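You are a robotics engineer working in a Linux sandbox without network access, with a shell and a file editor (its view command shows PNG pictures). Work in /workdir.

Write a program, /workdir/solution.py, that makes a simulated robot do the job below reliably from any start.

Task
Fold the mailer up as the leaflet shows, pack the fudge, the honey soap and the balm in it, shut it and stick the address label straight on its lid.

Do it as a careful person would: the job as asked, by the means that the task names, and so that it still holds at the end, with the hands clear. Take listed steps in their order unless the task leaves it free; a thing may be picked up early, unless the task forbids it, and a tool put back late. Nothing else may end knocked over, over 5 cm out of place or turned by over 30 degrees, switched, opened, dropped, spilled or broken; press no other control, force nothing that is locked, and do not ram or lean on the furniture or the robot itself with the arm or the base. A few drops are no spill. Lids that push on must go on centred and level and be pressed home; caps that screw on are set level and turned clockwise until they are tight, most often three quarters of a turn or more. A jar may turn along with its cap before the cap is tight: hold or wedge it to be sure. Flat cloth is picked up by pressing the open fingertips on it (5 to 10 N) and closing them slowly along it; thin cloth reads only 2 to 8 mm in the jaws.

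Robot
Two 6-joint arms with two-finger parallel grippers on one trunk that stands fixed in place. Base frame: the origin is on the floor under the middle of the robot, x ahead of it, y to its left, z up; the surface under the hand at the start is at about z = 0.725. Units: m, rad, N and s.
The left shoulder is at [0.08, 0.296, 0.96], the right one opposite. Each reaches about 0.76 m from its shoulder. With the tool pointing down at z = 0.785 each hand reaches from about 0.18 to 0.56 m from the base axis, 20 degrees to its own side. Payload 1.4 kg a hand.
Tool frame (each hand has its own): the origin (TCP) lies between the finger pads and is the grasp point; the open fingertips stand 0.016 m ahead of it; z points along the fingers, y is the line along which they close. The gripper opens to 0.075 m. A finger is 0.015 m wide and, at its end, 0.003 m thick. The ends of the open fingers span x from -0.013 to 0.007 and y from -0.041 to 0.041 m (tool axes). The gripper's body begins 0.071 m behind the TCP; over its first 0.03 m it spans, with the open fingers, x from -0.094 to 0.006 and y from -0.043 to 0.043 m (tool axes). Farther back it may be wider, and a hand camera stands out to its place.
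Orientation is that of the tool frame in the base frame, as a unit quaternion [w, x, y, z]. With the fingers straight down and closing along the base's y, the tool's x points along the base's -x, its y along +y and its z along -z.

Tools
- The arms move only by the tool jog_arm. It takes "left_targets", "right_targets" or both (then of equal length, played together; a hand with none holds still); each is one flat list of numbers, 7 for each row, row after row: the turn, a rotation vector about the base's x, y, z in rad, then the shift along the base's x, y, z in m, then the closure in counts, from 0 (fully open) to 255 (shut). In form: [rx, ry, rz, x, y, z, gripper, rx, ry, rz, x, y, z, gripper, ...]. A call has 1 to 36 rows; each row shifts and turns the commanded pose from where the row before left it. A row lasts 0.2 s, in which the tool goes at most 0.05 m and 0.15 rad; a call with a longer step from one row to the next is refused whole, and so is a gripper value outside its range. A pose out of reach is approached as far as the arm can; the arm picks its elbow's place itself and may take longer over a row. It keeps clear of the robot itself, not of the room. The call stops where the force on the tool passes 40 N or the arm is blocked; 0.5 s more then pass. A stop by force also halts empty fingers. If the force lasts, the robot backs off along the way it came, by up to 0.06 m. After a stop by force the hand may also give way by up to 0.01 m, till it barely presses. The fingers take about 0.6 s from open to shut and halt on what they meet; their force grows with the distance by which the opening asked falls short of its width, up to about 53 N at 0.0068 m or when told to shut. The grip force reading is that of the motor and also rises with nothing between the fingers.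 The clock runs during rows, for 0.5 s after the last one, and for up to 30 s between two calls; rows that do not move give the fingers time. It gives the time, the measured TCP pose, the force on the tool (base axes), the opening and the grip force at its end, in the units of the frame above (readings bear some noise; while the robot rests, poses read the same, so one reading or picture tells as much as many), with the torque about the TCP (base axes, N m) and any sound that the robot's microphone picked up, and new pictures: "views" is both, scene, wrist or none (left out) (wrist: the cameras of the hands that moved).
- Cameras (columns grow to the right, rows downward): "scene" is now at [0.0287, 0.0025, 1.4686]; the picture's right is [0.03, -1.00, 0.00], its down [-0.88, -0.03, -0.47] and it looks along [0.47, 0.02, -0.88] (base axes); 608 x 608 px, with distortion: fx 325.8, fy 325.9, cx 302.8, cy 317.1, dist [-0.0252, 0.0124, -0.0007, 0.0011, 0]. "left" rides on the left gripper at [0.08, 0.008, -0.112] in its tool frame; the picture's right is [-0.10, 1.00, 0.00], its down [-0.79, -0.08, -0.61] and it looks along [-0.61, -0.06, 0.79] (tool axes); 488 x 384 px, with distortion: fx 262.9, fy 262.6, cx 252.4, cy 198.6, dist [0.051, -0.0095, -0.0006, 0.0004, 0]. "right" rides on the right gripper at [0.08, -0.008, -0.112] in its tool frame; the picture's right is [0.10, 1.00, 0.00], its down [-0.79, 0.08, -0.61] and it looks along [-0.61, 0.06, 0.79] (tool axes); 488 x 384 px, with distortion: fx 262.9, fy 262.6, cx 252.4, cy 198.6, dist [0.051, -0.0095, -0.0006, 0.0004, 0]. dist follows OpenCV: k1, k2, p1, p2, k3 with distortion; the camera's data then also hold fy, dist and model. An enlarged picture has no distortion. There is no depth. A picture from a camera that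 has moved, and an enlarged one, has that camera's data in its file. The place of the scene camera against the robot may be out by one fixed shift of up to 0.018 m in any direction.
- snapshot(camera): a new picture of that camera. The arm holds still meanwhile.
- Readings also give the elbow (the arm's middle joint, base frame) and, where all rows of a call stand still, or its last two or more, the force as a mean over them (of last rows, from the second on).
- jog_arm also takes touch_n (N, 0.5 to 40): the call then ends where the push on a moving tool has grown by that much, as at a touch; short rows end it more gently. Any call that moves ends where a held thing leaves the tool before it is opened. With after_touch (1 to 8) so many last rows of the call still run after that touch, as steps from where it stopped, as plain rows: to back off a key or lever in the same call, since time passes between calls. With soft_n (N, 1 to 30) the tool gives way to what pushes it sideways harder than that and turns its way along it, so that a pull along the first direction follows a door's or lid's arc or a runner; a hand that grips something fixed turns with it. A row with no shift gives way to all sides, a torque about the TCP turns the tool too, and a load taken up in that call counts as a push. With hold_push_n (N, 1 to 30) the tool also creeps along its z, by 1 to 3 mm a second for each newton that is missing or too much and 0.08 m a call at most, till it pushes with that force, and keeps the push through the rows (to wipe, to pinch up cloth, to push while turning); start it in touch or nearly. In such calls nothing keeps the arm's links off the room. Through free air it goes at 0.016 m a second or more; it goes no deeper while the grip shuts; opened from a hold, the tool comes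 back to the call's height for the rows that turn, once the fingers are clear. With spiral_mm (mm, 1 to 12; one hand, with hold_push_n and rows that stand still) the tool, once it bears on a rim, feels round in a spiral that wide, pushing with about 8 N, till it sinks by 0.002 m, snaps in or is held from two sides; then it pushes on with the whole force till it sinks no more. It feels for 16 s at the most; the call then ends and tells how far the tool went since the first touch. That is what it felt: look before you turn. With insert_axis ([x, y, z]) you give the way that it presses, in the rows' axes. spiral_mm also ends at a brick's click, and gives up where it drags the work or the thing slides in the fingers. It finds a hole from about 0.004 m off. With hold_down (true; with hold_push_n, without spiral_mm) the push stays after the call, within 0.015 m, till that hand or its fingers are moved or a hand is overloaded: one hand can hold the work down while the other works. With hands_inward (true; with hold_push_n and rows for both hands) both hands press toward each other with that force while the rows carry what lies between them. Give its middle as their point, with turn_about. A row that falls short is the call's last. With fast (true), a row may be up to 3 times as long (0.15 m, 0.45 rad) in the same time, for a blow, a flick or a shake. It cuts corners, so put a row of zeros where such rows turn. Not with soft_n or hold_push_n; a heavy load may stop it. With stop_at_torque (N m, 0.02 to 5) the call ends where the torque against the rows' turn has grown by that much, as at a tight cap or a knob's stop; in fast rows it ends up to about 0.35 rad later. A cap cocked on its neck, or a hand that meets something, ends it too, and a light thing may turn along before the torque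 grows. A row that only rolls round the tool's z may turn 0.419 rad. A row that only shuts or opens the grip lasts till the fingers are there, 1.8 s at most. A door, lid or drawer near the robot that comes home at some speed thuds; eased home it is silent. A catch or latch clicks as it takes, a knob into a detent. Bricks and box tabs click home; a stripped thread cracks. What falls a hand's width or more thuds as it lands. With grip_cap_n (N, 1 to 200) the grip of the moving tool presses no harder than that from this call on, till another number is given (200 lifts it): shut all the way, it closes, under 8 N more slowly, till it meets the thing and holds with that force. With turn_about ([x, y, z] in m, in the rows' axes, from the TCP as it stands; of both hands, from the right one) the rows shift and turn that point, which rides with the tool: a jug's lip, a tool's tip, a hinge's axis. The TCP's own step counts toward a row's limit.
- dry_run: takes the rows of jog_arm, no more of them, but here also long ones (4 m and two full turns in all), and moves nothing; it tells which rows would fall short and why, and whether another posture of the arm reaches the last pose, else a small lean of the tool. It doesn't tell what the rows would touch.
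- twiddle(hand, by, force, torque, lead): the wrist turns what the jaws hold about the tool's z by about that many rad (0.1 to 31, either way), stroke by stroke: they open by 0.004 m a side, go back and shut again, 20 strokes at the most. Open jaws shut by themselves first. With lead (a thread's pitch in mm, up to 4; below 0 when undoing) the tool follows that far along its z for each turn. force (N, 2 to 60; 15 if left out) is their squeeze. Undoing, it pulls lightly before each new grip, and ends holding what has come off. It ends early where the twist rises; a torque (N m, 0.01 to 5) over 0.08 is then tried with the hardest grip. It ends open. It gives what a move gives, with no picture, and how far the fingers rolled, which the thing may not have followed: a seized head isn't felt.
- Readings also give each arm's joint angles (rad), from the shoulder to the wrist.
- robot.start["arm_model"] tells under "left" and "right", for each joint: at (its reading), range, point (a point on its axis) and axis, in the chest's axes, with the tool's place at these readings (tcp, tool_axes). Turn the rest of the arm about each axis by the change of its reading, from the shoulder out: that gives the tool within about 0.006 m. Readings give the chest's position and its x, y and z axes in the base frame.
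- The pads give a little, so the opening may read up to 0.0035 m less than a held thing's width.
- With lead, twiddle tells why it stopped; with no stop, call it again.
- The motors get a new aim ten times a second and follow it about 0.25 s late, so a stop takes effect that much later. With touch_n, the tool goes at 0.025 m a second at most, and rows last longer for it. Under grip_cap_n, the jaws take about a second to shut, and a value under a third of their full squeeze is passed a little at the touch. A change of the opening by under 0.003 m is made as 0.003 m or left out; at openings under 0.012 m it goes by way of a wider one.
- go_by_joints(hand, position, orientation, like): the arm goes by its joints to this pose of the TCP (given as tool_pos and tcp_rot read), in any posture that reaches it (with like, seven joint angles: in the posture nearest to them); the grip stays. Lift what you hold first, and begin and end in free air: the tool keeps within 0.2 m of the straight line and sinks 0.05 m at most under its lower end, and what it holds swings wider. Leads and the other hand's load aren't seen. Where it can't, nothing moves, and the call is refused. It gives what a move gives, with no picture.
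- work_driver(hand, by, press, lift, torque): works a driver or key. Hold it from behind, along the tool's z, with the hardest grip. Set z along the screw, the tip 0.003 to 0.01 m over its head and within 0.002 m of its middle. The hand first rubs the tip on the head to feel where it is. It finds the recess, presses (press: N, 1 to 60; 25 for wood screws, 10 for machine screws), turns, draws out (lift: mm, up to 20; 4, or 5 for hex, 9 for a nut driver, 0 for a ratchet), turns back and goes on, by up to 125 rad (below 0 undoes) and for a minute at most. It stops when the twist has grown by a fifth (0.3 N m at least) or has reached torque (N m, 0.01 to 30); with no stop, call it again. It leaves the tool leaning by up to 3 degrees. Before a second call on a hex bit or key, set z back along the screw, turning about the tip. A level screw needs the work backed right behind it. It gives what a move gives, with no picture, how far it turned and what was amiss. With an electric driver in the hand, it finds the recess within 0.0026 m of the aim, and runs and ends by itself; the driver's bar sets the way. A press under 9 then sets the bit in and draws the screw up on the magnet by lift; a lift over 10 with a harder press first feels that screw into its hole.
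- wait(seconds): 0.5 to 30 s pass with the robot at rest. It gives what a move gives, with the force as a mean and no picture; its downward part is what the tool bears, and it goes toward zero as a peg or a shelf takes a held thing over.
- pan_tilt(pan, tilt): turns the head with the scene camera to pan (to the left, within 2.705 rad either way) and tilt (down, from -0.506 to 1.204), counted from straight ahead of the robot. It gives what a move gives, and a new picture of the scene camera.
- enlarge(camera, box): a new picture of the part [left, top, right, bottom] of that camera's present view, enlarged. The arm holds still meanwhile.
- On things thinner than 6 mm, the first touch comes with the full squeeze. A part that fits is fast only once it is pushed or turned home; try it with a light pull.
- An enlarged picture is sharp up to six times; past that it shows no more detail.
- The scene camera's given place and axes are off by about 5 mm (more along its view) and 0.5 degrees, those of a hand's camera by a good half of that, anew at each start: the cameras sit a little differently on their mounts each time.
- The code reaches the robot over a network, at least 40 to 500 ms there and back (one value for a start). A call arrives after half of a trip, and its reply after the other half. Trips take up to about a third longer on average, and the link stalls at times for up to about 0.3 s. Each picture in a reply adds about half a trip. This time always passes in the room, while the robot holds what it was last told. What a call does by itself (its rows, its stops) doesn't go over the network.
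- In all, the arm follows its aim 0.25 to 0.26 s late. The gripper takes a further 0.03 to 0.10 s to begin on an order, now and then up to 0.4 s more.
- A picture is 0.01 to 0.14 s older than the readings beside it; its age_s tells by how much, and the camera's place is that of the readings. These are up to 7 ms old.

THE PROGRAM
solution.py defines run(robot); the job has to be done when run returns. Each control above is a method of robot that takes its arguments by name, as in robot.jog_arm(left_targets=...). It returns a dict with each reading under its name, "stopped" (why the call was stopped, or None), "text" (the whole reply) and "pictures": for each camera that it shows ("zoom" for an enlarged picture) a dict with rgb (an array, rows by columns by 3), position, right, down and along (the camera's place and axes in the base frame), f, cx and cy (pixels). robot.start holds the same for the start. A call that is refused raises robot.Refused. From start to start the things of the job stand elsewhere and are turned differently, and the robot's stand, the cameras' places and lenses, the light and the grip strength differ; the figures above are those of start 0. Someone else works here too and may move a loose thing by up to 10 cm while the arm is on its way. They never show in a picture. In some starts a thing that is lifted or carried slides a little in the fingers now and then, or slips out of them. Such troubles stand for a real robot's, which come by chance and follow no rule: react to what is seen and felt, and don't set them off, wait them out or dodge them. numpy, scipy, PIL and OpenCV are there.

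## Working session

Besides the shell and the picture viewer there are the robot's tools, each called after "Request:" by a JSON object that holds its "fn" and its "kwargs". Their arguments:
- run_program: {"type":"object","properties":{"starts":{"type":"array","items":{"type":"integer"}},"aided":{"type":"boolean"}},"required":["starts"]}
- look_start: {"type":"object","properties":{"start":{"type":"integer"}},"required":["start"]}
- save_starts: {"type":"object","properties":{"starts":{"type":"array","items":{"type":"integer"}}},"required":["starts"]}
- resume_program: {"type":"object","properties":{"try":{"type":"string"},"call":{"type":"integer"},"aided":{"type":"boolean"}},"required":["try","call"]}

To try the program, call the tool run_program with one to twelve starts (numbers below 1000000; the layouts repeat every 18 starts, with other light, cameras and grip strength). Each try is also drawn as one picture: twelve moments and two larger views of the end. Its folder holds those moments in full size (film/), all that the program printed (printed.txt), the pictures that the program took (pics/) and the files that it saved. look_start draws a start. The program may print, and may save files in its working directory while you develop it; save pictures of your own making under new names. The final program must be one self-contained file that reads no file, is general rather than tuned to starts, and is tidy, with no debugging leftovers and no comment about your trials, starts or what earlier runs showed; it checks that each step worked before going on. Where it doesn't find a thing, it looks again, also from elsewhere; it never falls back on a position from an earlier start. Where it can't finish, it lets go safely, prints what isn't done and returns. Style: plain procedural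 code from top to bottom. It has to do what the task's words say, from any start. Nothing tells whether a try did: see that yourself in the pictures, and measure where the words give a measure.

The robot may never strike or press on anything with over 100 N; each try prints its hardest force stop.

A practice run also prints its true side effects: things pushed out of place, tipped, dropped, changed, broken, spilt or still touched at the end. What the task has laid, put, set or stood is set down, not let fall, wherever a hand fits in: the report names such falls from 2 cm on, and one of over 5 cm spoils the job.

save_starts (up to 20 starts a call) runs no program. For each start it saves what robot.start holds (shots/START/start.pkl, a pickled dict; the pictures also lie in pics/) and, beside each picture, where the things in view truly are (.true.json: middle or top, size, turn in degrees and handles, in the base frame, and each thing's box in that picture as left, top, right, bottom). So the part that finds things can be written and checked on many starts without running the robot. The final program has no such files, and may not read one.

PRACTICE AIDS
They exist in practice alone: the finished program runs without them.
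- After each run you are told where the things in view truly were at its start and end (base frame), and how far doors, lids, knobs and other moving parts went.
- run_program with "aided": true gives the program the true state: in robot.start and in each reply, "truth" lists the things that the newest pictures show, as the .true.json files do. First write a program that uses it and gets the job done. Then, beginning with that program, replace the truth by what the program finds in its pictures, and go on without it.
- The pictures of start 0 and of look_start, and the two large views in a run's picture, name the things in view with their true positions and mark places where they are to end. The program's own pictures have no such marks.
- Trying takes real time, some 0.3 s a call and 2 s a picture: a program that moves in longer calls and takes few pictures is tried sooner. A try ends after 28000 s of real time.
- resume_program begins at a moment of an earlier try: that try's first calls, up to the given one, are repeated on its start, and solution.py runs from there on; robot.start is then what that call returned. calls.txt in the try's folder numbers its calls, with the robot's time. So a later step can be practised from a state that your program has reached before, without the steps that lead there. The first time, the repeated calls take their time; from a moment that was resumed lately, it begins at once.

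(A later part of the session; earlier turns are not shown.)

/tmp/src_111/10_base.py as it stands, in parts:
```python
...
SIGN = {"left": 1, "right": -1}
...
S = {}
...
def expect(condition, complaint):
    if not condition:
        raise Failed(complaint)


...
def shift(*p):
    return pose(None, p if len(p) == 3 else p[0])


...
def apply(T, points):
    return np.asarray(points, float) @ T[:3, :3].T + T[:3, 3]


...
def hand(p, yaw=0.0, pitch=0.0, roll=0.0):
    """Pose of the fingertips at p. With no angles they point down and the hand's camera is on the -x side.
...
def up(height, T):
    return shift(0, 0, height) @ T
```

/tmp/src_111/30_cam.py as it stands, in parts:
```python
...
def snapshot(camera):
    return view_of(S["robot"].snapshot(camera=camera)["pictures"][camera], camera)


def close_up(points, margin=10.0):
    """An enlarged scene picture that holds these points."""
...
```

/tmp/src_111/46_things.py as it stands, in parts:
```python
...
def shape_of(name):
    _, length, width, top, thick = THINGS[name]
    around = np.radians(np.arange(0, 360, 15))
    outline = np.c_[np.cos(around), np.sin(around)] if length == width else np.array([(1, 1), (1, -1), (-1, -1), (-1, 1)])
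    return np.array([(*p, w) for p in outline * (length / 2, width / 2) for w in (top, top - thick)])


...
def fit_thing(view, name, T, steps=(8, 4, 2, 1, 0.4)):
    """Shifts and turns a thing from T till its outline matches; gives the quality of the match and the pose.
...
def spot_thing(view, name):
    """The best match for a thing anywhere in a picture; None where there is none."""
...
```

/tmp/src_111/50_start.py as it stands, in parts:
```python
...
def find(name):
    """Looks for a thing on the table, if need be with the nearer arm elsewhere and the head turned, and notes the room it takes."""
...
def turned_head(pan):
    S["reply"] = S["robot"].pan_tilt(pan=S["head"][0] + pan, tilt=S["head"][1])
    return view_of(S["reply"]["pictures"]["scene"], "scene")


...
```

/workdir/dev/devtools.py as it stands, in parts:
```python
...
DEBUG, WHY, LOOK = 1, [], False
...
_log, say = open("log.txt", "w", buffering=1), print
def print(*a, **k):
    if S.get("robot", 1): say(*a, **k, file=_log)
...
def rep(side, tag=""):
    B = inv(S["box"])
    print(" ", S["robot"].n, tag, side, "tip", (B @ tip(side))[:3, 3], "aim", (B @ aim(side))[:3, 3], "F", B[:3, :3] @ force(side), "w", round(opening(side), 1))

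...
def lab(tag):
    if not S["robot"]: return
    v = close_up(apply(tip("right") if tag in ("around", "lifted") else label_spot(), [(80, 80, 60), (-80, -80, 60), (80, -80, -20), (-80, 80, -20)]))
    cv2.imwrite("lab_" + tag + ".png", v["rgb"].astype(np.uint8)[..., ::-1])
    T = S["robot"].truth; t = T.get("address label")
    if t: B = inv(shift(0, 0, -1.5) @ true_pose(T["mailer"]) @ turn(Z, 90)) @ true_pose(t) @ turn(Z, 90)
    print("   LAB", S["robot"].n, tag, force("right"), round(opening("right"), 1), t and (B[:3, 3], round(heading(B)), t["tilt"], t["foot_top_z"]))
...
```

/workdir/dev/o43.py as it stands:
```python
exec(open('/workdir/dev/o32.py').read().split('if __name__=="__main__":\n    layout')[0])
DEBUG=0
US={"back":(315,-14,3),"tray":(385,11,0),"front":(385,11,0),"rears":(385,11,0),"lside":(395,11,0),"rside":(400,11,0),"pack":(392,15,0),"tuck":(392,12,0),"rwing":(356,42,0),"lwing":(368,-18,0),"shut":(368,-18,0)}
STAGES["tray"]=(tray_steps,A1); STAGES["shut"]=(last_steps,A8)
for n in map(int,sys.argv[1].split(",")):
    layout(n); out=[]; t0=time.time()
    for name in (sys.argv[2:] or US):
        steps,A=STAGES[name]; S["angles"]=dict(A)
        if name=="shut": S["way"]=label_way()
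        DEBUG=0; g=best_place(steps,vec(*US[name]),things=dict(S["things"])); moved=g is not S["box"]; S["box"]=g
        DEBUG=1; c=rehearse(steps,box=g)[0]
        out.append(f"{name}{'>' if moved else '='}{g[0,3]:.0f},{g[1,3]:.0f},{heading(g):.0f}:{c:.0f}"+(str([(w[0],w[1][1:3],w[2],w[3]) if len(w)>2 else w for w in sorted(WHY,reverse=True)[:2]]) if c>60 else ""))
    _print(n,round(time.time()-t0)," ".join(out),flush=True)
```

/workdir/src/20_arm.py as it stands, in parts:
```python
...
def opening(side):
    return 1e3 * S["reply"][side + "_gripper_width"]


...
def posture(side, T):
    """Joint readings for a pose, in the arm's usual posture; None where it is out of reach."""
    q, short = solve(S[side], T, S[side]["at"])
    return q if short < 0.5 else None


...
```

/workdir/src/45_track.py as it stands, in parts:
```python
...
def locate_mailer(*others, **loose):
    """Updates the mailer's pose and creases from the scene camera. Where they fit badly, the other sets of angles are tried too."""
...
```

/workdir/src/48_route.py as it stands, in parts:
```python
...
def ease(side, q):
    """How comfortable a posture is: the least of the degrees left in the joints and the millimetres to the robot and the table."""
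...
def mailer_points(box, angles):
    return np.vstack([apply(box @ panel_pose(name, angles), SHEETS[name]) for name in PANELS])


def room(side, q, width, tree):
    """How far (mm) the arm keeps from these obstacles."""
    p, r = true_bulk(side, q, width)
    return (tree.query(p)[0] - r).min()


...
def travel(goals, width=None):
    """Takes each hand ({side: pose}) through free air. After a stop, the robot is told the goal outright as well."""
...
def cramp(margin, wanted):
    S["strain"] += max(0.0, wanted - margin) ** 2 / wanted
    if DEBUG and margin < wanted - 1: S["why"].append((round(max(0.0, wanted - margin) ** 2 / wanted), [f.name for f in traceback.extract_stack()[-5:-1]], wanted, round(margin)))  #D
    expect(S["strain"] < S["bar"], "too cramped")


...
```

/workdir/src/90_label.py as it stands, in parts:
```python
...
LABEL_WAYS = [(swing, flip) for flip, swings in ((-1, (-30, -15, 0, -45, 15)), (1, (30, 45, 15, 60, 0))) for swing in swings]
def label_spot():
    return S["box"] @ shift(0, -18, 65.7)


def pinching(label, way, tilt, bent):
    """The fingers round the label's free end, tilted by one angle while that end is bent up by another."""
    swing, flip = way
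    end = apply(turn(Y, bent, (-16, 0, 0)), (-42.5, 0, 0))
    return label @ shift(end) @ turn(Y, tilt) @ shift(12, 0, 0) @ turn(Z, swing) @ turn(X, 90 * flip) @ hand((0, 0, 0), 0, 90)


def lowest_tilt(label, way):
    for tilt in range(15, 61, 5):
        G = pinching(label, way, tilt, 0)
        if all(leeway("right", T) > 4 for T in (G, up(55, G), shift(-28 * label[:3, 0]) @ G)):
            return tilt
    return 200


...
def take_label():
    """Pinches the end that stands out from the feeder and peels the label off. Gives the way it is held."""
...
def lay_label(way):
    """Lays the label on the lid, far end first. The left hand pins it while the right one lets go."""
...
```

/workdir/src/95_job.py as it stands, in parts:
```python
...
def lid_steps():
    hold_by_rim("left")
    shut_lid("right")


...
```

```bash
cd /workdir && cp -r src /tmp/src_114 && grep -h "hover label" runs/11*/log.txt | cut -c1-200; cat dev/e.sh; cat src/30_cam.py; sed -n 1,183p src/78_pack.py | cut -c1-220
```

```text
   hover label 0.81 [-1.9 -1.7  2.7] (-15, -1) 45 40
   hover label 0.64 [-8.6 -3.2  4.7] 0.0 (-15, -1) 15 30
   hover label 0.64 [-7.8 -3.8  3.8] 0.0 (-15, -1) 15 30
   hover label 0.82 [-5.  -2.5  4.7] 2.1 (15, -1) 15 35
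   hover label 0.53 [-5.1  0.5  3.3] 0.6 (-15, -1) 15 15
   hover label 0.57 [-3.6 -0.5  3.1] 0.6 (-15, -1) 15 15
   hover label 0.48 [ 2.5 -1.   0.6] 0.6 (-30, -1) 15 15
   hover label 0.64 [-9.3  1.1  7.7] 0.0 (-30, -1) 15 15
   hover label 0.49 [ 3.7  0.5 -1. ] 0.0 (-15, -1) 15 15
   hover label 0.55 [-1.4 -0.3  1.6] 0.0 (-15, -1) 15 15
   hover label 0.71 [-4.1 -2.5  3.5] 0.6 (-15, -1) 15 30
#!/bin/bash
# e.sh < edits : runs an edit script
(echo "import sys; sys.path.insert(0,'/workdir/dev'); from ed import *"; cat) | python -


# ---------------------------------------------------------------- cameras

def given_camera(picture):
    axes = np.stack([picture["right"], picture["down"], picture["along"]], 1)
    return pose(squared_up(axes), 1e3 * np.array(picture["position"]))


def view_of(picture, camera):
    """A picture with its lens, the best known pose of its camera and a measure of yellowness."""
    rgb = picture["rgb"][..., :3].astype(np.float32)
    view = {"rgb": rgb, "camera": camera, "f": vec(picture["f"], picture.get("fy") or picture["f"]),
            "centre": vec(picture["cx"], picture["cy"]), "dist": picture.get("dist"),
            "yellow": (np.minimum(rgb[..., 0], rgb[..., 1]) - rgb[..., 2]) / (rgb.sum(-1) + 20)}
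    if camera == "scene":
        view["pose"] = S["scene"] @ given_camera(picture)
    else:
        view["joints"] = joints(camera)
        view["pose"] = true_eye(S[camera], view["joints"])
    return view


def snapshot(camera):
    return view_of(S["robot"].snapshot(camera=camera)["pictures"][camera], camera)


def close_up(points, margin=10.0):
    """An enlarged scene picture that holds these points."""
    spots = project(S["overview"], points)
    middle, half = (spots.max(0) + spots.min(0)) / 2, max(51, (spots.max(0) - spots.min(0)).max() / 2 + margin)
    size = S["overview"]["rgb"].shape[0]
    half = min(half, size / 2 - 1)
    middle = np.clip(middle, half, size - 1 - half)
    box = [int(v) for v in (*(middle - half), *(middle + half))]
    return view_of(S["robot"].enlarge(camera="scene", box=box)["pictures"]["zoom"], "scene")


def project(view, points, camera_pose=None):
    c = apply(inv(view["pose"] if camera_pose is None else camera_pose), points)
    depth = np.maximum(c[..., 2], 1.0)
    x, y = c[..., 0] / depth, c[..., 1] / depth
    if view["dist"] is not None:
        k1, k2, p1, p2, k3 = view["dist"]
        r2 = np.minimum(x * x + y * y, 3.0)
        k = 1 + r2 * (k1 + r2 * (k2 + r2 * k3))
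        x, y = x * k + 2 * p1 * x * y + p2 * (r2 + 2 * x * x), y * k + p1 * (r2 + 2 * y * y) + 2 * p2 * x * y
    return np.stack([x, y], -1) * view["f"] + view["centre"]


def sample(image, spots, order=1):
    return map_coordinates(image, [spots[..., 1], spots[..., 0]], order=order, mode="constant")


def from_above(view, image, frame, xs, ys):
    """The image as it lies on the x-y plane of a frame: rows go with xs, columns with ys."""
    x, y = np.meshgrid(xs, ys, indexing="ij")
    spots = project(view, apply(frame, np.stack([x, y, 0 * x], -1))).astype(np.float32)
    return cv2.remap(image, spots[..., 0], spots[..., 1], cv2.INTER_LINEAR)


def unhidden(view):
    """1 where the picture shows the room, 0 at its rim and behind the shut fingers of its own hand."""
    mask = np.zeros(view["rgb"].shape[:2], np.uint8)
    mask[3:-3, 3:-3] = 1
    if view["camera"] != "scene":
        own = [(235, 148), (210, 200), (165, 250), (160, 275), (90, 285), (90, 384), (445, 384), (445, 285),
               (345, 270), (335, 240), (290, 195), (270, 148)]
        cv2.fillPoly(mask, [np.array(own)], 0)
    return mask


# ---------------------------------------------------------------- the goods

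GOODS = {  # length and width; across the mailer, where it comes down and where it ends; its lean and yaw there; the hand's pitches
    "fudge": (90, 48, -46, -46, -12, 0, (30, 26, 34)), "soap": (70, 45, 15, 15, 0, 0, (30, 26, 34)), "balm": (49, 49, 53, 46.5, 0, -90, (12, 5))}


def gripping(T, pitch):
    return T @ hand((0, 0, 7), 0, pitch)


def best_grasp(name, pitches):
    """How comfortable the left hand's best grasp across a good is, the good's pose facing that way, and the hand's pitch."""
    T, found = S["seen"][name], []
    tree = cKDTree(np.vstack([mailer_points(S["box"], S["angles"]), *(points for other, points in S["things"].items() if other != name)]))
    for (k, pitch), yaw in itertools.product(enumerate(pitches), range(0, 360, 30 if name == "balm" else 180)):
        G = gripping(T @ turn(Z, yaw), pitch)
        qs = [posture("left", P) for P in (G, G @ shift(0, 0, -60), up(45, G))]
        if all(q is not None for q in qs):
            found.append((min(15, *(min(ease("left", q), room("left", q, OPEN, tree) + 5) for q in qs)) - 0.5 * k, T @ turn(Z, yaw), pitch))
    return max(found, key=lambda grasp: grasp[0], default=(-100, T, 0))


def pick_up(name, pitches):
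    """Grips a good gently and lifts it a little. Gives the hand's pitch."""
    length, width = GOODS[name][:2]
    for _ in range(3):
        comfort, T, pitch = best_grasp(name, pitches)
        expect(comfort > -3, f"the {name} is out of reach")
        travel({"left": gripping(T, pitch) @ shift(0, 0, -60)}, OPEN)
        quality, seen = fit_thing(snapshot("left"), name, T, (4, 2, 1, 0.4))
        print("   hover", name, round(quality, 2), (inv(T) @ seen)[:3, 3], round(gap(T, seen)[1]), "pitch", pitch, "comfort", round(comfort))  #D
        if quality > 0.45 and gap(T, seen)[0] < 15:
            break
        park("left")
        if gap(shift(find(name)[:3, 3]), shift(T[:3, 3]))[0] < 4:
            seen = T
            travel({"left": gripping(T, pitch) @ shift(0, 0, -60)}, OPEN)
            break
    S["picked"] = G = gripping(up(np.clip(TABLE - seen[2, 3], -6, 6) / 2, seen), pitch)
    go("left", G, speed=100, settle=1)
    go("left", width + 12.0)
    go("left", 0.0, grip_cap_n=6, settle=4)
    expect_grip("left", width - 0.5, 3.5, name)
    del S["things"][name]
    S["left"]["load"] = [(*apply(inv(gripping(np.eye(4), pitch)), (x * (length - width) / 2, 0, 9)), width / 2 + 3) for x in (-1, 1)]
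    go("left", up(45, G), speed=100, settle=1)
    expect_grip("left", width - 0.5, 3.5, name)
    return pitch


def let_go(name):
    expect_grip("left", GOODS[name][1] - 0.5, 3.5, name)
    S["left"]["load"] = []
    go("left", GOODS[name][1] + 4.0, grip_cap_n=200, settle=1)


def out_of_the_way(points):
    """How far these points lie from where the mailer and the arms are to go: now, and later."""
    tree = cKDTree(points)
    return [(tree.query(balls[:, :3], distance_upper_bound=70)[0] - balls[:, 3]).min(initial=np.inf) for balls in (S["busy"], S["later"])]


def set_aside(name):
    """Moves a good to a free place from which it is easily packed."""
    def drawbacks(T):
        points = block(T, length, width, 18)
        lack = np.maximum(0, vec(45, 24, 24, 80) - [others.query(points)[0].min(), *out_of_the_way(points), on_top(T[:2, 3])])
        return np.linalg.norm(T[:2, 3] - S["seen"][name][:2, 3] - (0, 60)) + lack ** 2 @ (2, 4, 0.3, 1)

    length, width = GOODS[name][:2]
    pitch = pick_up(name, (20, 10, 30, 0, 40, 50, -15, -30))
    others = cKDTree(np.vstack([*S["things"].values(), mailer_points(S["box"], S["angles"])]))
    spots = [lying(*spot) for spot in itertools.product(range(210, 600, 30), range(240, 680, 30), (0, 45, -45, 90)) if on_top(spot) > 55]
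    for T in sorted(spots, key=drawbacks):
        if min(leeway("left", gripping(up(h, T), p)) for p in (pitch, GOODS[name][6][0]) for h in (0, 60)) > 8:
            break
    points = block(T, length, width, 18)
    print("   drawbacks", round(drawbacks(T)), np.round(out_of_the_way(points)), round(others.query(points)[0].min()))  #D
    expect(others.query(points)[0].min() > 15 and drawbacks(T) < 4000, f"there is no free place for the {name}")
    G = gripping(T, pitch)
    travel({"left": up(45, G)})
    go("left", up(1, G), speed=60, settle=1)
    let_go(name)
    go("left", (G @ shift(0, 0, -60), OPEN))
    S["seen"][name], S["things"][name] = T, points
    print("   aside", name, T[:2, 3], round(heading(T)))  #D
    park("left")


def packed(name, v, w):
    """The pose of a good in the mailer, this far to the left and this high above the floor."""
    _, width, _, _, lean, yaw, _ = GOODS[name]
    return S["box"] @ shift(6, v, CARD + w + width / 2 * np.sin(np.radians(abs(lean)))) @ turn(X, lean) @ turn(Z, yaw)


def over_tray():
    for name, (_, _, start, _, _, _, pitches) in GOODS.items():
        travel({"left": gripping(packed(name, start, 95), pitches[0])}, 48.0)
        go("left", gripping(packed(name, start, 2), pitches[0]))


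def seen_inside(name, v):
    """Where (u, v) in the mailer a good lies that should be about this far to the left. The card casts a yellow light on it."""
    view, tint = close_up(apply(S["box"], [(u, v, 30) for u in (-60, 60) for v in (-95, 95)])), THINGS[name][0]
    view["rgb"] = view["rgb"] * np.float32((0.9, 1, 1.35))
    colour(view, tint)
    cv2.fillConvexPoly(view[tint], cv2.convexHull(project(view, corners("front", S["box"], S["angles"])).astype(np.int32)), np.nan)
    quality, T = fit_thing(view, name, S["box"] @ shift(4, v, CARD), (6, 4, 2, 1, 0.4))
    print("   inside", name, round(quality, 2), (inv(S["box"]) @ T)[:2, 3], round(heading(inv(S["box"]) @ T)))  #D
    expect(quality > 0.33, f"the {name} is not seen in its place")
    return apply(inv(S["box"]), T[:3, 3])[:2]


def set_down(name, held):
    """Slides the held good to its place on the floor and leaves it there."""
    end = GOODS[name][3]
    lead("left", packed(name, end, 2) @ held, speed=30, settle=1)
    st("down", "left")  #D
    let_go(name)
    S["inside"].add(name)
    go("left", aim("left") @ shift(0, 0, -20), packed(name, end, 95) @ held, speed=80)


def close_up_to_fudge():
    """Pushes the soap against the fudge, which leaves room for the balm."""
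    def pusher(v, w):
        return S["box"] @ hand((5, v, CARD + w), 0, 30)

    go("left", (pusher(50, 95), 0.0), pusher(50, 8), speed=100, settle=1)
    lead("left", pusher(50, 8), settle=1)
    for _ in range(2):
        lead("left", pusher(27.5, 8), speed=40, settle=1)
    go("left", pusher(40, 10), pusher(40, 95), speed=100)


def put_right(name):
    """Looks where a packed good lies, and shifts it if a wing or the tuck flap would come down on it."""
    length, width, _, end, _, _, pitches = GOODS[name]
    held = gripping(np.eye(4), pitches[0])
    for tries in range(3):
        park("left")
        look_at_mailer()
        u, v = seen_inside(name, 0 if name == "soap" else end)
        goods(name)  #D
        if name == "soap" or (u - length / 2 > -47 and abs(end) - 5 < abs(v) < 74.5 - width / 2):
            return
        expect(tries < 2, f"the {name} lies in the lid's way")
        there = shift((u - 5) * S["box"][:3, 0]) @ packed(name, v, 0) @ held
        travel({"left": up(95, there)}, width + 10.0)
        go("left", up(25, there), speed=80, settle=1)
        lead("left", there, speed=50, settle=1)
        go("left", 0.0, grip_cap_n=6, settle=4)
        set_down(name, held)


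def put_in(name):
    """Sets a good down in its place in the mailer, after a look at how it sits in the hand."""
    _, width, start, _, _, _, pitches = GOODS[name]
    find(name)
    if best_grasp(name, pitches)[0] < 3:
        set_aside(name)
    held = gripping(np.eye(4), pick_up(name, pitches))
    travel({"left": packed(name, start, 95) @ held})
    expect_grip("left", width - 0.5, 3.5, name)
    if name != "balm":
        quality, seen = fit_thing(snapshot("left"), name, tip("left") @ inv(held), (4, 2, 1, 0.4))
        along, _, rise = (held @ inv(tip("left")) @ seen)[:3, 3]
        print("   in hand", name, round(quality, 2), (held @ inv(tip("left")) @ seen)[:3, 3]); goods("held")  #D
        held = shift(-along, 0, -np.clip(rise, -3, 3) / 2) @ held if quality > 0.4 else held
    go("left", packed(name, start, 80) @ held, packed(name, start, 30) @ held, speed=80, settle=1)
    for w in (30, 2):
        lead("left", packed(name, start, w) @ held, speed=40, settle=1)
    set_down(name, held)
    if name == "soap":
        close_up_to_fudge()


def pack(name):
    if name not in S["inside"]:
        put_in(name)
    put_right(name)
```

```bash
cd /workdir && cat src/45_track.py src/35_model.py | cut -c1-220; grep -n "def lab" -A22 dev/devtools.py | cut -c1-200
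```

```text
# ---------------------------------------------------------------- following the mailer as it is folded

def rim_samples(outline, spacing=5.0):
    """Points along a panel's outline on both faces, with the outline's direction at each."""
    points, tangents = [], []
    for a, b in zip(outline, np.roll(outline, -1, 0)):
        count = int(np.linalg.norm(b - a) / spacing)
        for k in range(count):
            points += [(*(a + (b - a) * (k + 0.5) / count), w) for w in (0.0, CARD)]
            tangents += [(*unit(b - a), 0.0)] * 2
    return np.array(points), np.array(tangents)


RIMS = {name: rim_samples(panel[3]) for name, panel in PANELS.items()}


def corners(name, box, angles):
    outline = PANELS[name][3]
    return apply(box @ panel_pose(name, angles), [(*p, w) for w in (0.0, CARD) for p in outline])


def silhouette(view, box, angles):
    mask = np.zeros(view["yellow"].shape, np.uint8)
    for name in PANELS:
        hull = cv2.convexHull(np.clip(project(view, corners(name, box, angles)), -4000, 4000).astype(np.float32))
        cv2.fillConvexPoly(mask, np.round(hull * 16).astype(np.int32), 1, shift=4)
    return mask


def placed_rims(box, angles):
    poses = {name: box @ panel_pose(name, angles) for name in PANELS}
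    points = np.vstack([apply(poses[name], RIMS[name][0]) for name in PANELS])
    tangents = np.vstack([RIMS[name][1] @ poses[name][:3, :3].T for name in PANELS])
    middles = np.vstack([[apply(poses[name], RIMS[name][0].mean(0))] * len(RIMS[name][0]) for name in PANELS])
    return points, tangents, unit(points - middles)


def fit_mailer(view, box, angles, loose, reaches=(30, 20, 12, 8, 5, 3, 3)):
    """The pose, and the crease angles named in loose (with their spreads), that match the card's silhouette."""
    names = list(loose)
    spread = np.r_[20, 20, 8, [loose[name] for name in names]]

    def state(x):
        return box @ shift(x[0], x[1], 0) @ turn(Z, x[2]), {**angles, **{n: angles.get(n, 0.0) + d for n, d in zip(names, x[3:])}}

    x = np.zeros(len(spread))
    for reach in reaches:
        points, tangents, outward = placed_rims(*state(x))
        spots, across, found = find_edges(view, points, outward, tangents, reach)
        model = project(view, points)
        rim = (sample(silhouette(view, *state(x)), model + 2.0 * across, 0) == 0) & (sample(unhidden(view), model, 0) == 1)
        found &= rim

        def miss(x):
            return ((project(view, placed_rims(*state(x))[0][found]) - spots[found]) * across[found]).sum(1)

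        for _ in range(2):
            scale = max(0.7, (reach - 2) / 4)
            weight = 0.4 / scale / np.sqrt(1 + (miss(x) / scale) ** 2)
            x, _ = gauss_newton(lambda x: np.r_[weight * miss(x), x / spread], x, np.full(len(x), 0.01), 1)
    return state(x)


def mismatch(view, box, angles):
    """Card that is seen outside the model's silhouette and table that is seen inside it, as a share of the silhouette."""
    shape, rim = silhouette(view, box, angles), np.ones((7, 7), np.uint8)
    card = (view["yellow"] > 0.2) & (cv2.dilate(shape, rim) == 0) & on_table(view)
    return (card.sum() + (colour(view, "teal")[cv2.erode(shape, rim) == 1] > 0.5).sum()) / max(1, shape.sum())


def on_table(view):
    """The pixels that show the table or what stands before it, but for the leaflet."""
    mask = np.zeros(view["yellow"].shape, np.uint8)
    table = np.c_[S["table"][:, 0], np.full(len(S["table"]), TABLE)]
    for points, value in ((table, 1), (S["things"].get("leaflet"), 0)):
        if points is not None:
            hull = cv2.convexHull(np.clip(project(view, points), -4000, 4000).astype(np.int32))
            cv2.fillConvexPoly(mask, hull, value)
            cv2.polylines(mask, [hull], True, 0, 25)
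    return mask == 1


def search_mailer(view):
    """Where the mailer's present shape lies, after it has been moved a long way."""
    xs, best = np.arange(-420, 421, 4.0), (-np.inf, None)
    card = ((view["yellow"] > 0.2) & on_table(view)) - (colour(view, "teal") > 0.5).astype(np.float32)
    frame = shift(S["box"][:3, 3])
    flat = np.pad(from_above(view, card, frame, xs, xs), 40)
    for angle in range(-45, 46, 5):
        shape = from_above(view, silhouette(view, S["box"] @ turn(Z, angle), S["angles"]).astype(np.float32), frame, xs, xs)
        score = cv2.matchTemplate(flat, shape, cv2.TM_CCORR)
        i, j = np.unravel_index(score.argmax(), score.shape)
        best = max(best, (score[i, j], shift(4.0 * (i - 40), 4.0 * (j - 40), 0) @ S["box"] @ turn(Z, angle)), key=lambda found: found[0])
    return best[1]


def locate_mailer(*others, **loose):
    """Updates the mailer's pose and creases from the scene camera. Where they fit badly, the other sets of angles are tried too."""
    def fitted(box, angles):
        spreads = {name: 8.0 for name, angle in angles.items() if angle and name not in S["firm"]}
        box, angles = fit_mailer(view, box, angles, {**spreads, **loose})
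        return mismatch(view, box, angles), box, angles

    for search in (False, True):
        if search:
            S["box"] = search_mailer(snapshot("scene"))
        view = close_up(np.vstack([corners(name, S["box"], S["angles"]) for name in PANELS]), 16)
        best = fitted(S["box"], S["angles"])
        for other in others:
            if best[0] > 0.004:
                found = fitted(best[1], {**best[2], **other})
                best = found if found[0] < best[0] - 0.002 else best
        print("   look", round(best[0], 4), search)  #D
        if best[0] < 0.06:
            break
    _, S["box"], S["angles"] = best
    if best[0] > 0.01: overlay("look%d" % S["robot"].n, view)  #D


def look_at_mailer(*others, **loose):
    """As locate_mailer, within a step that cannot go on if the mailer has got away."""
    if not S["robot"]:
        return mind(S["box"])
    before = S["box"]
    locate_mailer(*others, **loose)
    far, angle = gap(before, S["box"])
    expect(far < 40 and angle < 20, "the mailer is not where it was")


# ---------------------------------------------------------------- the mailer's panels and creases

CARD = 3.0
HALF_PANELS = {  # parent, crease's axis, a point on it, outline of the left half or left panel on the flat blank
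    "floor": (None, Y, (0, 0), [(-56.5, 0), (-56.5, 93.4), (56.5, 93.4), (56.5, 0)]),
    "front": ("floor", Y, (-56.5, 0), [(-108.2, 0), (-111.3, 7.4), (-118.7, 10.5), (-118.7, 90.3), (-56.5, 90.3), (-56.5, 0)]),
    "back": ("floor", -Y, (56.5, 0), [(56.5, 0), (56.5, 90.3), (119.06, 90.3), (119.06, 0)]),
    "lid": ("back", -Y, (119.06, 0), [(119.06, 0), (119.06, 83.6), (228.6, 83.6), (228.6, 0)]),
    "tuck": ("lid", -Y, (228.6, 0), [(228.6, 0), (228.6, 77.6), (266, 77.6), (275, 75.2), (282.8, 68), (286, 60), (286, 0)]),
    "front ear": ("front", X, (0, 89.85), [(-116.9, 89.85), (-115, 117.8), (-101.8, 142.3), (-63.6, 142.3), (-59.8, 138.6), (-59.8, 89.85)]),
    "back ear": ("back", X, (0, 89.85), [(59.8, 89.85), (59.8, 138.6), (63.6, 142.3), (101.8, 142.3), (115, 117.8), (116.9, 89.85)]),
    "wing": ("lid", X, (0, 82.1), [(122, 82.1), (126.6, 99.2), (133.8, 109.6), (143.9, 119), (156, 127.8), (169.2, 136.3),
                                   (203.8, 136.3), (223.2, 82.1)]),
    "outer": ("floor", X, (0, 93.4), [(-57.9, 93.4), (-57.9, 156.3), (57.9, 156.3), (57.9, 93.4)]),
    "top": ("outer", X, (0, 156.3), [(-53.8, 156.3), (-53.8, 163.1), (53.8, 163.1), (53.8, 156.3)]),
    "inner": ("top", X, (0, 163.1), [(-53.6, 163.1), (-50.9, 224), (50.9, 224), (53.6, 163.1)]),
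}


def build_panels():
    panels = {}
    for name, (parent, axis, (u, v), half) in HALF_PANELS.items():
        half = np.array(half, float)
        if v == 0:
            panels[name] = (parent, axis, vec(u, 0, CARD / 2), np.vstack([half, half[-2:0:-1] * [1, -1]]))
        for side in SIDES if v else ():
            above = parent if parent in panels else f"{side} {parent}"
            panels[f"{side} {name}"] = (above, SIGN[side] * axis, vec(0, SIGN[side] * v, CARD / 2), (half * [1, SIGN[side]])[::SIGN[side]])
    return panels


PANELS = build_panels()


def panel_pose(name, angles):
    """Carries points of a panel from the flat blank to their place in the mailer's frame."""
    parent, axis, point, _ = PANELS[name]
    return np.eye(4) if parent is None else panel_pose(parent, angles) @ turn(axis, angles.get(name, 0.0), point)
95:def lab(tag):
96-    if not S["robot"]: return
97-    v = close_up(apply(tip("right") if tag in ("around", "lifted") else label_spot(), [(80, 80, 60), (-80, -80, 60), (80, -80, -20), (-80, 80, -20)]))
98-    cv2.imwrite("lab_" + tag + ".png", v["rgb"].astype(np.uint8)[..., ::-1])
99-    T = S["robot"].truth; t = T.get("address label")
100-    if t: B = inv(shift(0, 0, -1.5) @ true_pose(T["mailer"]) @ turn(Z, 90)) @ true_pose(t) @ turn(Z, 90)
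101-    print("   LAB", S["robot"].n, tag, force("right"), round(opening("right"), 1), t and (B[:3, 3], round(heading(B)), t["tilt"], t["foot_top_z"]))
102-NAMES = ["cal left", "calibrate", "ready", "back", "second", "front", "rears", "lside", "rside", "topack", "fudge", "soap", "balm", "tuck", "rwing", "lwing", "shut", "label"]
103-SHORTS = {what: name for (what, _), name in zip(JOB, NAMES)}
104-def drive(first=None, last=None, tries=1):
105-    S.setdefault("later", np.zeros((0, 4)))
106-    if isinstance(S.get("busy"), tuple): S["busy"] = S["busy"][0]
107-    for what, step in JOB[NAMES.index(first) + 1 if first else 0:NAMES.index(last) + 1 if last else None]:
108-        t0, name = time.process_time(), SHORTS[what]
109-        try:
110-            if tries == 1:
111-                S["tries"] = 0; step()
112-            else: attempt(what, step)
113-        except (Failed, S["robot"].Refused) as why:
114-            print("FAILED", name, why); say("GAVE UP", name, str(why)[:100]); truth(look=True); photo("failed_" + name)
115-            if tries > 1:
116-                with contextlib.suppress(Failed, S["robot"].Refused): retreat()
117-            return
```

```bash
cd /workdir && grep -h "LAB .* lifted" runs/11*/log.txt | cut -c1-160 | head -4; dev/e.sh <<'E'
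cut('def lowest_tilt(label, way):','def take_label():','''def lowest_tilt(label, way, obstacles, least):
    """The flattest that the hand can lie at a label, and come and go, clear of the obstacles; infinite where it cannot."""
    def free(T):
        q = posture("right", T)
        return q is not None and ease("right", q) > 4 and room("right", q, 20.0, obstacles) > 15

    for tilt in range(least, 61, 5):
        if all(free(up(rise, shift(-back * label[:3, 0]) @ pinching(label, way, tilt, 0))) for back, rise in ((0, 0), (30, 0), (35, 60), (0, 55))):
            return tilt
    return np.inf


def tilt_on_lid(way):
    return lowest_tilt(label_spot(), way, cKDTree(S["things"]["feeder"]), 25)


def label_way():
    """The way to hold the label that lets the hand lie flattest at the feeder and over the lid, and its tilt at the feeder."""
    mailer = cKDTree(mailer_points(S["box"], S["angles"]))
    tilts = {way: lowest_tilt(up(75, S["seen"]["label"]), way, mailer, 15) for way in LABEL_WAYS}
    costs = {way: np.hypot(tilt, tilt_on_lid(way)) for way, tilt in tilts.items() if tilt < np.inf}
    expect(min(costs.values(), default=np.inf) < np.inf, "the label is out of reach")
    way = min(costs, key=costs.get)
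    if not S["robot"]:
        cramp(90 - costs[way], 40)
    return way, tilts[way]


''')
rep('''        label, way = up(75, find("label")), label_way()
        tilt = lowest_tilt(label, way)
        expect(tilt < 90, "the label is out of reach")
''','''        label, (way, tilt) = up(75, find("label")), label_way()
''')
rep('way, tilt, lowest_tilt(label_spot(), way));','way, tilt, tilt_on_lid(way));')
rep('''    spot = label_spot()
    tilt = lowest_tilt(spot, way)
    droop = tilt + 7
''','''    spot, tilt = label_spot(), tilt_on_lid(way)
    expect(tilt < np.inf, "the lid is out of reach")
    droop = tilt + 7
''')
rep('''    lid_steps()
    lay_label(S["way"])
''','''    lid_steps()
    lay_label(label_way()[0])
''')
rep('''    S["way"] = label_way()
''','')
rep('''    if spot is None:
        lay_label(take_label())
''','''    if spot is None:
        if S["right"]["width"] > 0:
            S["way"] = take_label()
        locate_mailer(lid=3)
        lay_label(S["way"])
''')
rep('if opening(side) > 0.2 else 0.0','if opening(side) > 1 else S[side]["width"]')
rep('''        if name not in S["things"] or fit_thing(view, name, S["seen"][name], (2,))[0] < 0.4:
''','''        if name not in S["things"] or (fit_thing(view, name, S["seen"][name], (2,))[0] < 0.4 and spot_thing(view, name) is not None):
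''')
cut('    """Looks for a thing on the table, if need','    if name == "label":\n        T = T @ turn','''    """Looks for a thing, if need be with the head turned and with the nearer hand's camera, and notes the room it takes."""
    side = "right" if name == "label" else "left"
    T = spot_thing(snapshot("scene"), name)
    for x, y, z, yaw, pitch, pan in ((180, 600, 1060, 30, 35, 0.3), (430, 330, 930, 0, 0, -0.2), (280, 340, 930, 30, 0, 0.5)):
        if T is None:
            travel({side: hand((x, SIGN[side] * y, z), SIGN[side] * yaw, pitch)})
            T = spot_thing(turned_head(SIGN[side] * pan), name)
            turned_head(0)
        if T is None:
            T = spot_thing(snapshot(side), name)
    expect(T is not None, f"the {name} was not found")
    quality, closer = fit_thing(close_up(apply(T, shape_of(name)), 20), name, T, (4, 2, 1, 0.4))
    T = closer if quality > 0.5 else T
''')
rep('''        steps()
    except Failed as why:
        S["strain"] = np.inf
        WHY.append((999, str(why)))  #D
    result = S["strain"], S["swept"]
    S.clear()
    S.update(real)
    return result
''','''        steps()
        return S["strain"], S["swept"]
    except Failed as why:
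        WHY.append((999, str(why)))  #D
        return np.inf, S["swept"]
    finally:
        S.clear()
        S.update(real)
''')
rep('''        except (Failed, S["robot"].Refused) as why:
            print(f"Could not {what}: {why}.")
''','''        except Exception as why:
            print(f"Could not {what}: {why}.")
            if not isinstance(why, (Failed, S["robot"].Refused)): say("CRASH", traceback.format_exc()[-600:])  #D
''')
rep('''    except (Failed, robot.Refused) as why:
        with contextlib.suppress(Failed, robot.Refused):
''','''    except Exception as why:
        with contextlib.suppress(Exception):
''')
E
sed -i 's/^        if name=="shut": S\["way"\]=label_way()$//' dev/o43.py
sed -i 's/^        DEBUG=1; c=rehearse(steps,box=g)\[0\]$/        DEBUG=1; c=rehearse(steps,box=g)[0]\n        if name=="shut":\n            S["angles"].update(back=90.,lid=90.,tuck=90.)\n            try: w=label_way(); out.append(str((w,tilt_on_lid(w[0]))))\n            except Failed as e: out.append(str(e))/' dev/o43.py
V='(None,2)' python dev/build.py a; (python dev/o43.py 0,1,2,3,4,5,6,7,8 shut > /tmp/a.txt 2>&1 &  python dev/o43.py 9,10,11,12,13,14,15,16,17 shut > /tmp/b.txt 2>&1; wait); cat /tmp/a.txt /tmp/b.txt | cut -c1-260
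```

```text
   LAB 685 lifted [-0.6  1.1 -2.6] 0.4 (array([  58.2, -370. ,  112.5]), -8, 49, [0.805, 0.87])
   LAB 607 lifted [ 0.5  0.2 -3. ] 0.3 (array([  47.7, -327.1,  122.5]), -12, 22, [0.832, 0.862])
   LAB 629 lifted [ 1.2  0.7 -2.6] 0.4 (array([ 186.1, -287.8,  122.5]), 30, 22, [0.832, 0.862])
   LAB 737 lifted [ 2.2  2.  -2.2] 0.0 (array([  74.8, -223.4,   75.5]), -20, 0, [0.799, 0.801])
0 2 (((-15, -1), 15), 25) shut=406,-31,0:0
1 3 (((0, -1), 20), 40) shut>368,-18,0:0
2 9 (((-30, -1), 45), 30) shut>400,-18,0:0
3 7 (((-30, -1), 40), 35) shut>392,-18,0:0
4 2 (((0, -1), 20), 25) shut=419,44,-5:0
5 10 (((-30, -1), 40), 35) shut>392,-18,0:0
6 3 (((15, -1), 35), 40) shut>368,-18,0:0
7 3 (((-30, -1), 20), 45) shut>368,-18,0:0
8 3 (((15, -1), 35), 40) shut>368,-18,0:0
9 7 (((15, -1), 40), 35) shut>384,-18,0:0
10 2 (((-30, -1), 15), 45) shut=356,37,3:0
11 2 (((45, 1), 15), 50) shut=336,-63,9:0
12 13 (((30, 1), 30), 40) shut>384,-30,0:0
13 8 (((45, 1), 30), 30) shut=360,-66,25:0
14 3 (((0, -1), 15), 40) shut>368,-18,0:0
15 25 (((30, 1), 45), 30) shut>424,30,0:0
16 27 (((30, 1), 40), 35) shut>392,18,4:0
17 27 (((30, 1), 40), 35) shut>400,6,4:0
```

```bash
cd /workdir && dev/e.sh <<'E'
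rep('''def take_label():''','''def holds_label():
    return 0.1 < opening("right") < 1


def take_label():''')
rep('''    lab("lifted")  #D
''','''    lab("lifted")  #D
    expect(holds_label(), "the hand has missed the label")
''')
rep('''        if S["right"]["width"] > 0:
''','''        if not holds_label():
''')
E
grep -h "LAB" runs/114*/log.txt | cut -c1-60 | head -30; V='(None,2)' python dev/build.py r 114_start27 rside 114_start24 lwing 114_start33 lwing
```

```text
   LAB 604 around [-1.   0.6 -0.9] 18.6 (array([  49.6, -325
   LAB 607 lifted [ 0.5  0.2 -3. ] 0.3 (array([  47.7, -327.
   LAB 610 above [-0.9 -5.2  1.4] 0.3 (array([  5. , -22.7, 
   LAB 615 pinned [ 1.4  0.4 -0.3] 0.3 (array([  2. , -22.9,
   LAB 623 left [ 0.3  0.2 -1.3] 8.6 (array([  1.1, -24. ,  
   LAB 652 pressed [ 0.6 -0.9  0.2] 8.6 (array([  1.1, -24. 
   LAB 626 around [-1.2 -0.1  1.1] 18.4 (array([ 187.1, -287
   LAB 629 lifted [ 1.2  0.7 -2.6] 0.4 (array([ 186.1, -287.
   LAB 632 above [ 0.1 -1.7  1.3] 0.4 (array([ 11.3, -19.8, 
   LAB 639 pinned [ 0.8  1.2 -0.1] 0.4 (array([  4.3, -19.9,
   LAB 646 left [ 2.4 -1.2  1.5] 8.3 (array([  2.3, -20. ,  
   LAB 668 pressed [ 0.7  0.2 -0.1] 8.3 (array([  2.3, -19. 
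   LAB 734 around [-3.6  3.8 18.7] 18.5 (array([  64.2, -230
   LAB 737 lifted [ 2.2  2.  -2.2] 0.0 (array([  74.8, -223.
   LAB 740 above [ 0.3 -2.9  1.8] 0.0 (array([  74.8, -223.4
   LAB 747 pinned [ 0.6 -1.6  0.7] 0.0 (array([  74.8, -223.
   LAB 755 left [1.7 0.3 0.2] 8.1 (array([  74.8, -223.4,   
   LAB 793 pressed [0.3 0.2 0.5] 8.1 (array([  74.8, -223.4,
   LAB 808 around [-9.9 -0.1 24.7] 17.0 (array([  28.8, -224
   LAB 811 lifted [ 0.3  0.2 -1.7] 0.0 (array([  34.5, -219.
   LAB 814 above [-0.6 -0.3  1.3] 0.0 (array([  34.5, -219.5
   LAB 821 pinned [ 0.5 -0.8  0.4] 0.0 (array([  34.5, -219.
   LAB 828 left [ 2.1 -1.9  1.4] 8.1 (array([  34.5, -219.5,
   LAB 862 pressed [ 0.2 -0.4  0.5] 8.1 (array([  33.5, -219
   LAB 882 around [-6.8  3.8 28.2] 17.0 (array([  -6.4, -218
   LAB 885 lifted [-0.4  0.7 -2.1] 0.0 (array([   1.2, -213.
   LAB 888 above [-1.8 -5.1  0.8] 0.0 (array([   1.2, -213.2
   LAB 894 pinned [ 0.  -2.6  1.1] 0.0 (array([   1.2, -213.
   LAB 902 left [ 0.3  0.3 -0.9] 8.1 (array([   1.2, -213.2,
   LAB 933 pressed [-0.1  0.   0.3] 8.1 (array([   1.2, -213
resume 114_start27 call 518
resume 114_start24 call 696
resume 114_start33 call 630
```

Request:
{"fn": "resume_program", "kwargs": {"try": "114_start27", "call": 518, "aided": true}}

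```text
start 27: the program ran to its end; ended at 1384 s after 196 calls; force stops 0; side effects: none; picture: runs/115_start27/film.png
truly, at the start (base frame, m): mailer middle [0.238, 0.126, 0.726], turned -107.0 degrees; fudge middle [0.485, 0.291, 0.734], turned -143.0 degrees; mailer inside top [0.242, 0.125, 0.728], turned -107.0 degrees; honey soap middle [0.392, 0.468, 0.734], turned -57.0 degrees; balm middle [0.295, 0.441, 0.734], turned 144.0 degrees; address label middle [0.39, -0.19, 0.8], turned -124.0 degrees; mailer right back ear middle [0.288, -0.009, 0.726], turned to 0.0 degrees (shut 90.0, open 0.0); mailer right outer wall middle [0.202, 0.007, 0.726], turned to -0.0 degrees (shut 90.0, open 0.0); mailer back wall middle [0.322, 0.101, 0.726], turned to -0.0 degrees (shut 90.0, open 0.0); mailer right wall top middle [0.192, -0.027, 0.726], turned to 0.0 degrees (shut 90.0, open 0.0); mailer right lid wing middle [0.375, -0.025, 0.726], turned to 0.0 degrees (shut 90.0, open 0.0); mailer right inner wall middle [0.182, -0.06, 0.726], turned to 0.0 degrees (shut 90.0, open 0.0); mailer lid middle [0.405, 0.076, 0.726], turned to -0.0 degrees (shut 90.0, open 0.0); mailer front wall middle [0.154, 0.152, 0.726], turned to 0.0 degrees (shut 90.0, open 0.0); mailer left back ear middle [0.354, 0.212, 0.726], turned to 0.0 degrees (shut 90.0, open 0.0); mailer left inner wall middle [0.294, 0.312, 0.726], turned to 0.0 degrees (shut 90.0, open 0.0)
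truly, at the end (base frame, m): mailer middle [0.401, 0.009, 0.726], turned -87.0 degrees; fudge middle [0.407, -0.039, 0.737], turned -176.0 degrees; mailer inside top [0.405, 0.009, 0.728], turned -87.0 degrees; honey soap middle [0.405, 0.009, 0.737], turned 7.0 degrees; balm middle [0.403, 0.056, 0.737], turned 8.0 degrees; address label middle [0.39, -0.19, 0.8], turned -124.0 degrees; label feeder middle [0.423, -0.212, 0.762], turned -124.0 degrees; mailer left lid wing middle [0.463, 0.114, 0.845], turned to 32.8 degrees (shut 90.0, open 0.0); mailer left wall top middle [0.396, 0.099, 0.79], turned to 86.6 degrees (shut 90.0, open 0.0)
truly, parts that move: mailer right back ear turns from 90 (shut) to 0 (open) degrees: 0 at the start, -25.8 to 150.4 on the way, 89.5 at the end; mailer right outer wall turns from 90 (shut) to 0 (open) degrees: -0 at the start, -0 to 90.4 on the way, 89.6 at the end; mailer back wall turns from 90 (shut) to 0 (open) degrees: -0 at the start, -0.1 to 151.9 on the way, 90.1 at the end; mailer right wall top turns from 90 (shut) to 0 (open) degrees: 0 at the start, -0.2 to 99.6 on the way, 93 at the end; mailer right lid wing turns from 90 (shut) to 0 (open) degrees: 0 at the start, -3.6 to 0.3 on the way, -0.8 at the end; mailer right inner wall turns from 90 (shut) to 0 (open) degrees: 0 at the start, 0 to 114.9 on the way, 86.4 at the end; mailer lid turns from 90 (shut) to 0 (open) degrees: -0 at the start, -48.8 to 7.8 on the way, -24.8 at the end; mailer front wall turns from 90 (shut) to 0 (open) degrees: 0 at the start, 0 to 139.1 on the way, 89.7 at the end
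FAILED pack the balm stopped in row 6 (left hand): the held thing left the tool; the commanded pose is now the measured o
FAILED fold the tuck flap the tuck flap is not folded
FAILED fold the tuck flap the tuck flap is not folded
FAILED fold the tuck flap the right hand does not hold the tuck flap (it is 0.0 mm open)
FAILED fold the tuck flap the tuck flap is not folded
GAVE UP tuck fold the tuck flap
```

Request:
{"fn": "resume_program", "kwargs": {"try": "114_start24", "call": 696, "aided": true}}

```text
start 24: the program ran to its end; ended at 1393 s after 114 calls; force stops 0; side effects: hp label is still touched; picture: runs/116_start24/film.png
truly, at the start (base frame, m): mailer middle [0.248, 0.053, 0.726], turned -102.0 degrees; fudge middle [0.497, 0.289, 0.734], turned -84.0 degrees; mailer inside top [0.252, 0.052, 0.728], turned -102.0 degrees; honey soap middle [0.257, 0.349, 0.734], turned 101.0 degrees; balm middle [0.32, 0.455, 0.734], turned 98.0 degrees; address label middle [0.489, -0.233, 0.8], turned -116.0 degrees; mailer back wall middle [0.334, 0.034, 0.726], turned to -0.0 degrees (shut 90.0, open 0.0); mailer right outer wall middle [0.221, -0.069, 0.726], turned to -0.0 degrees (shut 90.0, open 0.0); mailer right back ear middle [0.307, -0.078, 0.726], turned to 0.0 degrees (shut 90.0, open 0.0); mailer front wall middle [0.162, 0.072, 0.726], turned to 0.0 degrees (shut 90.0, open 0.0); mailer left inner wall middle [0.289, 0.243, 0.726], turned to 0.0 degrees (shut 90.0, open 0.0); mailer right wall top middle [0.213, -0.103, 0.726], turned to 0.0 degrees (shut 90.0, open 0.0); mailer left wall top middle [0.282, 0.209, 0.726], turned to 0.0 degrees (shut 90.0, open 0.0); mailer lid middle [0.418, 0.015, 0.726], turned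 to -0.0 degrees (shut 90.0, open 0.0); mailer left outer wall middle [0.275, 0.175, 0.726], turned to -0.0 degrees (shut 90.0, open 0.0); mailer left back ear middle [0.357, 0.147, 0.726], turned to 0.0 degrees (shut 90.0, open 0.0)
truly, at the end (base frame, m): mailer middle [0.408, 0.008, 0.726], turned -95.0 degrees; fudge middle [0.409, -0.04, 0.737], turned -4.0 degrees; mailer inside top [0.412, 0.007, 0.728], turned -95.0 degrees; honey soap middle [0.416, 0.007, 0.737], turned 176.0 degrees; balm middle [0.418, 0.055, 0.737], turned -26.0 degrees; address label middle [0.291, -0.488, 0.945], turned 160.0 degrees; label feeder middle [0.526, -0.25, 0.762], turned -116.0 degrees; mailer left wall top middle [0.416, 0.097, 0.79], turned to 88.7 degrees (shut 90.0, open 0.0); mailer left front ear middle [0.384, 0.1, 0.757], turned to 89.5 degrees (shut 90.0, open 0.0)
truly, parts that move: mailer back wall turns from 90 (shut) to 0 (open) degrees: -0 at the start, -0.1 to 152.5 on the way, 91.2 at the end; mailer right outer wall turns from 90 (shut) to 0 (open) degrees: -0 at the start, -0.1 to 90.4 on the way, 89.6 at the end; mailer right back ear turns from 90 (shut) to 0 (open) degrees: 0 at the start, -27 to 149.5 on the way, 89.5 at the end; mailer front wall turns from 90 (shut) to 0 (open) degrees: 0 at the start, 0 to 140.9 on the way, 89.2 at the end; mailer left inner wall turns from 90 (shut) to 0 (open) degrees: 0 at the start, 0 to 113.4 on the way, 90.7 at the end; mailer right wall top turns from 90 (shut) to 0 (open) degrees: 0 at the start, -0.3 to 99.5 on the way, 91.9 at the end; mailer left wall top turns from 90 (shut) to 0 (open) degrees: 0 at the start, -0.3 to 97.9 on the way, 88.7 at the end; mailer lid turns from 90 (shut) to 0 (open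) degrees: -0 at the start, -51.6 to 91.2 on the way, 91.2 at the end
FAILED stick the label on the hand has missed the label
FAILED stick the label on the label was not found
FAILED stick the label on the label was not found
FAILED stick the label on the label was not found
GAVE UP label stick the label on
```

Request:
{"fn": "resume_program", "kwargs": {"try": "114_start33", "call": 630, "aided": true}}

```text
start 33: the program ran to its end; ended at 1357 s after 73 calls; force stops 0; side effects: none; picture: runs/117_start33/film.png
truly, at the start (base frame, m): mailer middle [0.299, 0.044, 0.726], turned -106.0 degrees; fudge middle [0.525, 0.278, 0.734], turned -86.0 degrees; mailer inside top [0.303, 0.043, 0.728], turned -106.0 degrees; honey soap middle [0.402, 0.307, 0.734], turned -36.0 degrees; balm middle [0.206, 0.425, 0.734], turned 22.0 degrees; address label middle [0.301, -0.318, 0.8], turned -57.0 degrees; mailer right outer wall middle [0.264, -0.076, 0.726], turned to -0.0 degrees (shut 90.0, open 0.0); mailer right front ear middle [0.184, -0.042, 0.726], turned to -0.0 degrees (shut 90.0, open 0.0); mailer front wall middle [0.215, 0.068, 0.726], turned to 0.0 degrees (shut 90.0, open 0.0); mailer right wall top middle [0.254, -0.11, 0.726], turned to 0.0 degrees (shut 90.0, open 0.0); mailer right back ear middle [0.35, -0.09, 0.726], turned to 0.0 degrees (shut 90.0, open 0.0); mailer back wall middle [0.384, 0.02, 0.726], turned to -0.0 degrees (shut 90.0, open 0.0); mailer right inner wall middle [0.245, -0.142, 0.726], turned to 0.0 degrees (shut 90.0, open 0.0); mailer left outer wall middle [0.334, 0.164, 0.726], turned to -0.0 degrees (shut 90.0, open 0.0); mailer left inner wall middle [0.353, 0.231, 0.726], turned to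 0.0 degrees (shut 90.0, open 0.0); mailer left wall top middle [0.343, 0.198, 0.726], turned to 0.0 degrees (shut 90.0, open 0.0)
truly, at the end (base frame, m): mailer middle [0.44, 0.024, 0.726], turned -91.0 degrees; fudge middle [0.442, -0.023, 0.737], turned 0.0 degrees; mailer inside top [0.444, 0.024, 0.728], turned -91.0 degrees; honey soap middle [0.446, 0.024, 0.737], turned 0.0 degrees; address label middle [0.301, -0.318, 0.8], turned -57.0 degrees; label feeder middle [0.335, -0.296, 0.762], turned -57.0 degrees; mailer left wall top middle [0.441, 0.114, 0.79], turned to 86.3 degrees (shut 90.0, open 0.0); mailer left front ear middle [0.409, 0.115, 0.757], turned to 89.5 degrees (shut 90.0, open 0.0)
truly, parts that move: mailer right outer wall turns from 90 (shut) to 0 (open) degrees: -0 at the start, -0.1 to 90.5 on the way, 89.6 at the end; mailer right front ear turns from 90 (shut) to 0 (open) degrees: -0 at the start, -8.6 to 147.8 on the way, 89.5 at the end; mailer front wall turns from 90 (shut) to 0 (open) degrees: 0 at the start, 0 to 139.1 on the way, 89.2 at the end; mailer right wall top turns from 90 (shut) to 0 (open) degrees: 0 at the start, -0.2 to 99.4 on the way, 92.2 at the end; mailer right back ear turns from 90 (shut) to 0 (open) degrees: 0 at the start, -26.3 to 149.9 on the way, 89.5 at the end; mailer back wall turns from 90 (shut) to 0 (open) degrees: -0 at the start, -0.1 to 152.1 on the way, 89.9 at the end; mailer right inner wall turns from 90 (shut) to 0 (open) degrees: 0 at the start, 0 to 112.2 on the way, 87.2 at the end; mailer left outer wall turns from 90 (shut) to 0 (open) degrees: -0 at the start, -0.1 to 90.5 on the way, 89.6 at the end
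FAILED stick the label on the label is out of reach
FAILED stick the label on the label is out of reach
FAILED stick the label on the label is out of reach
FAILED stick the label on the label is out of reach
GAVE UP label stick the label on
```

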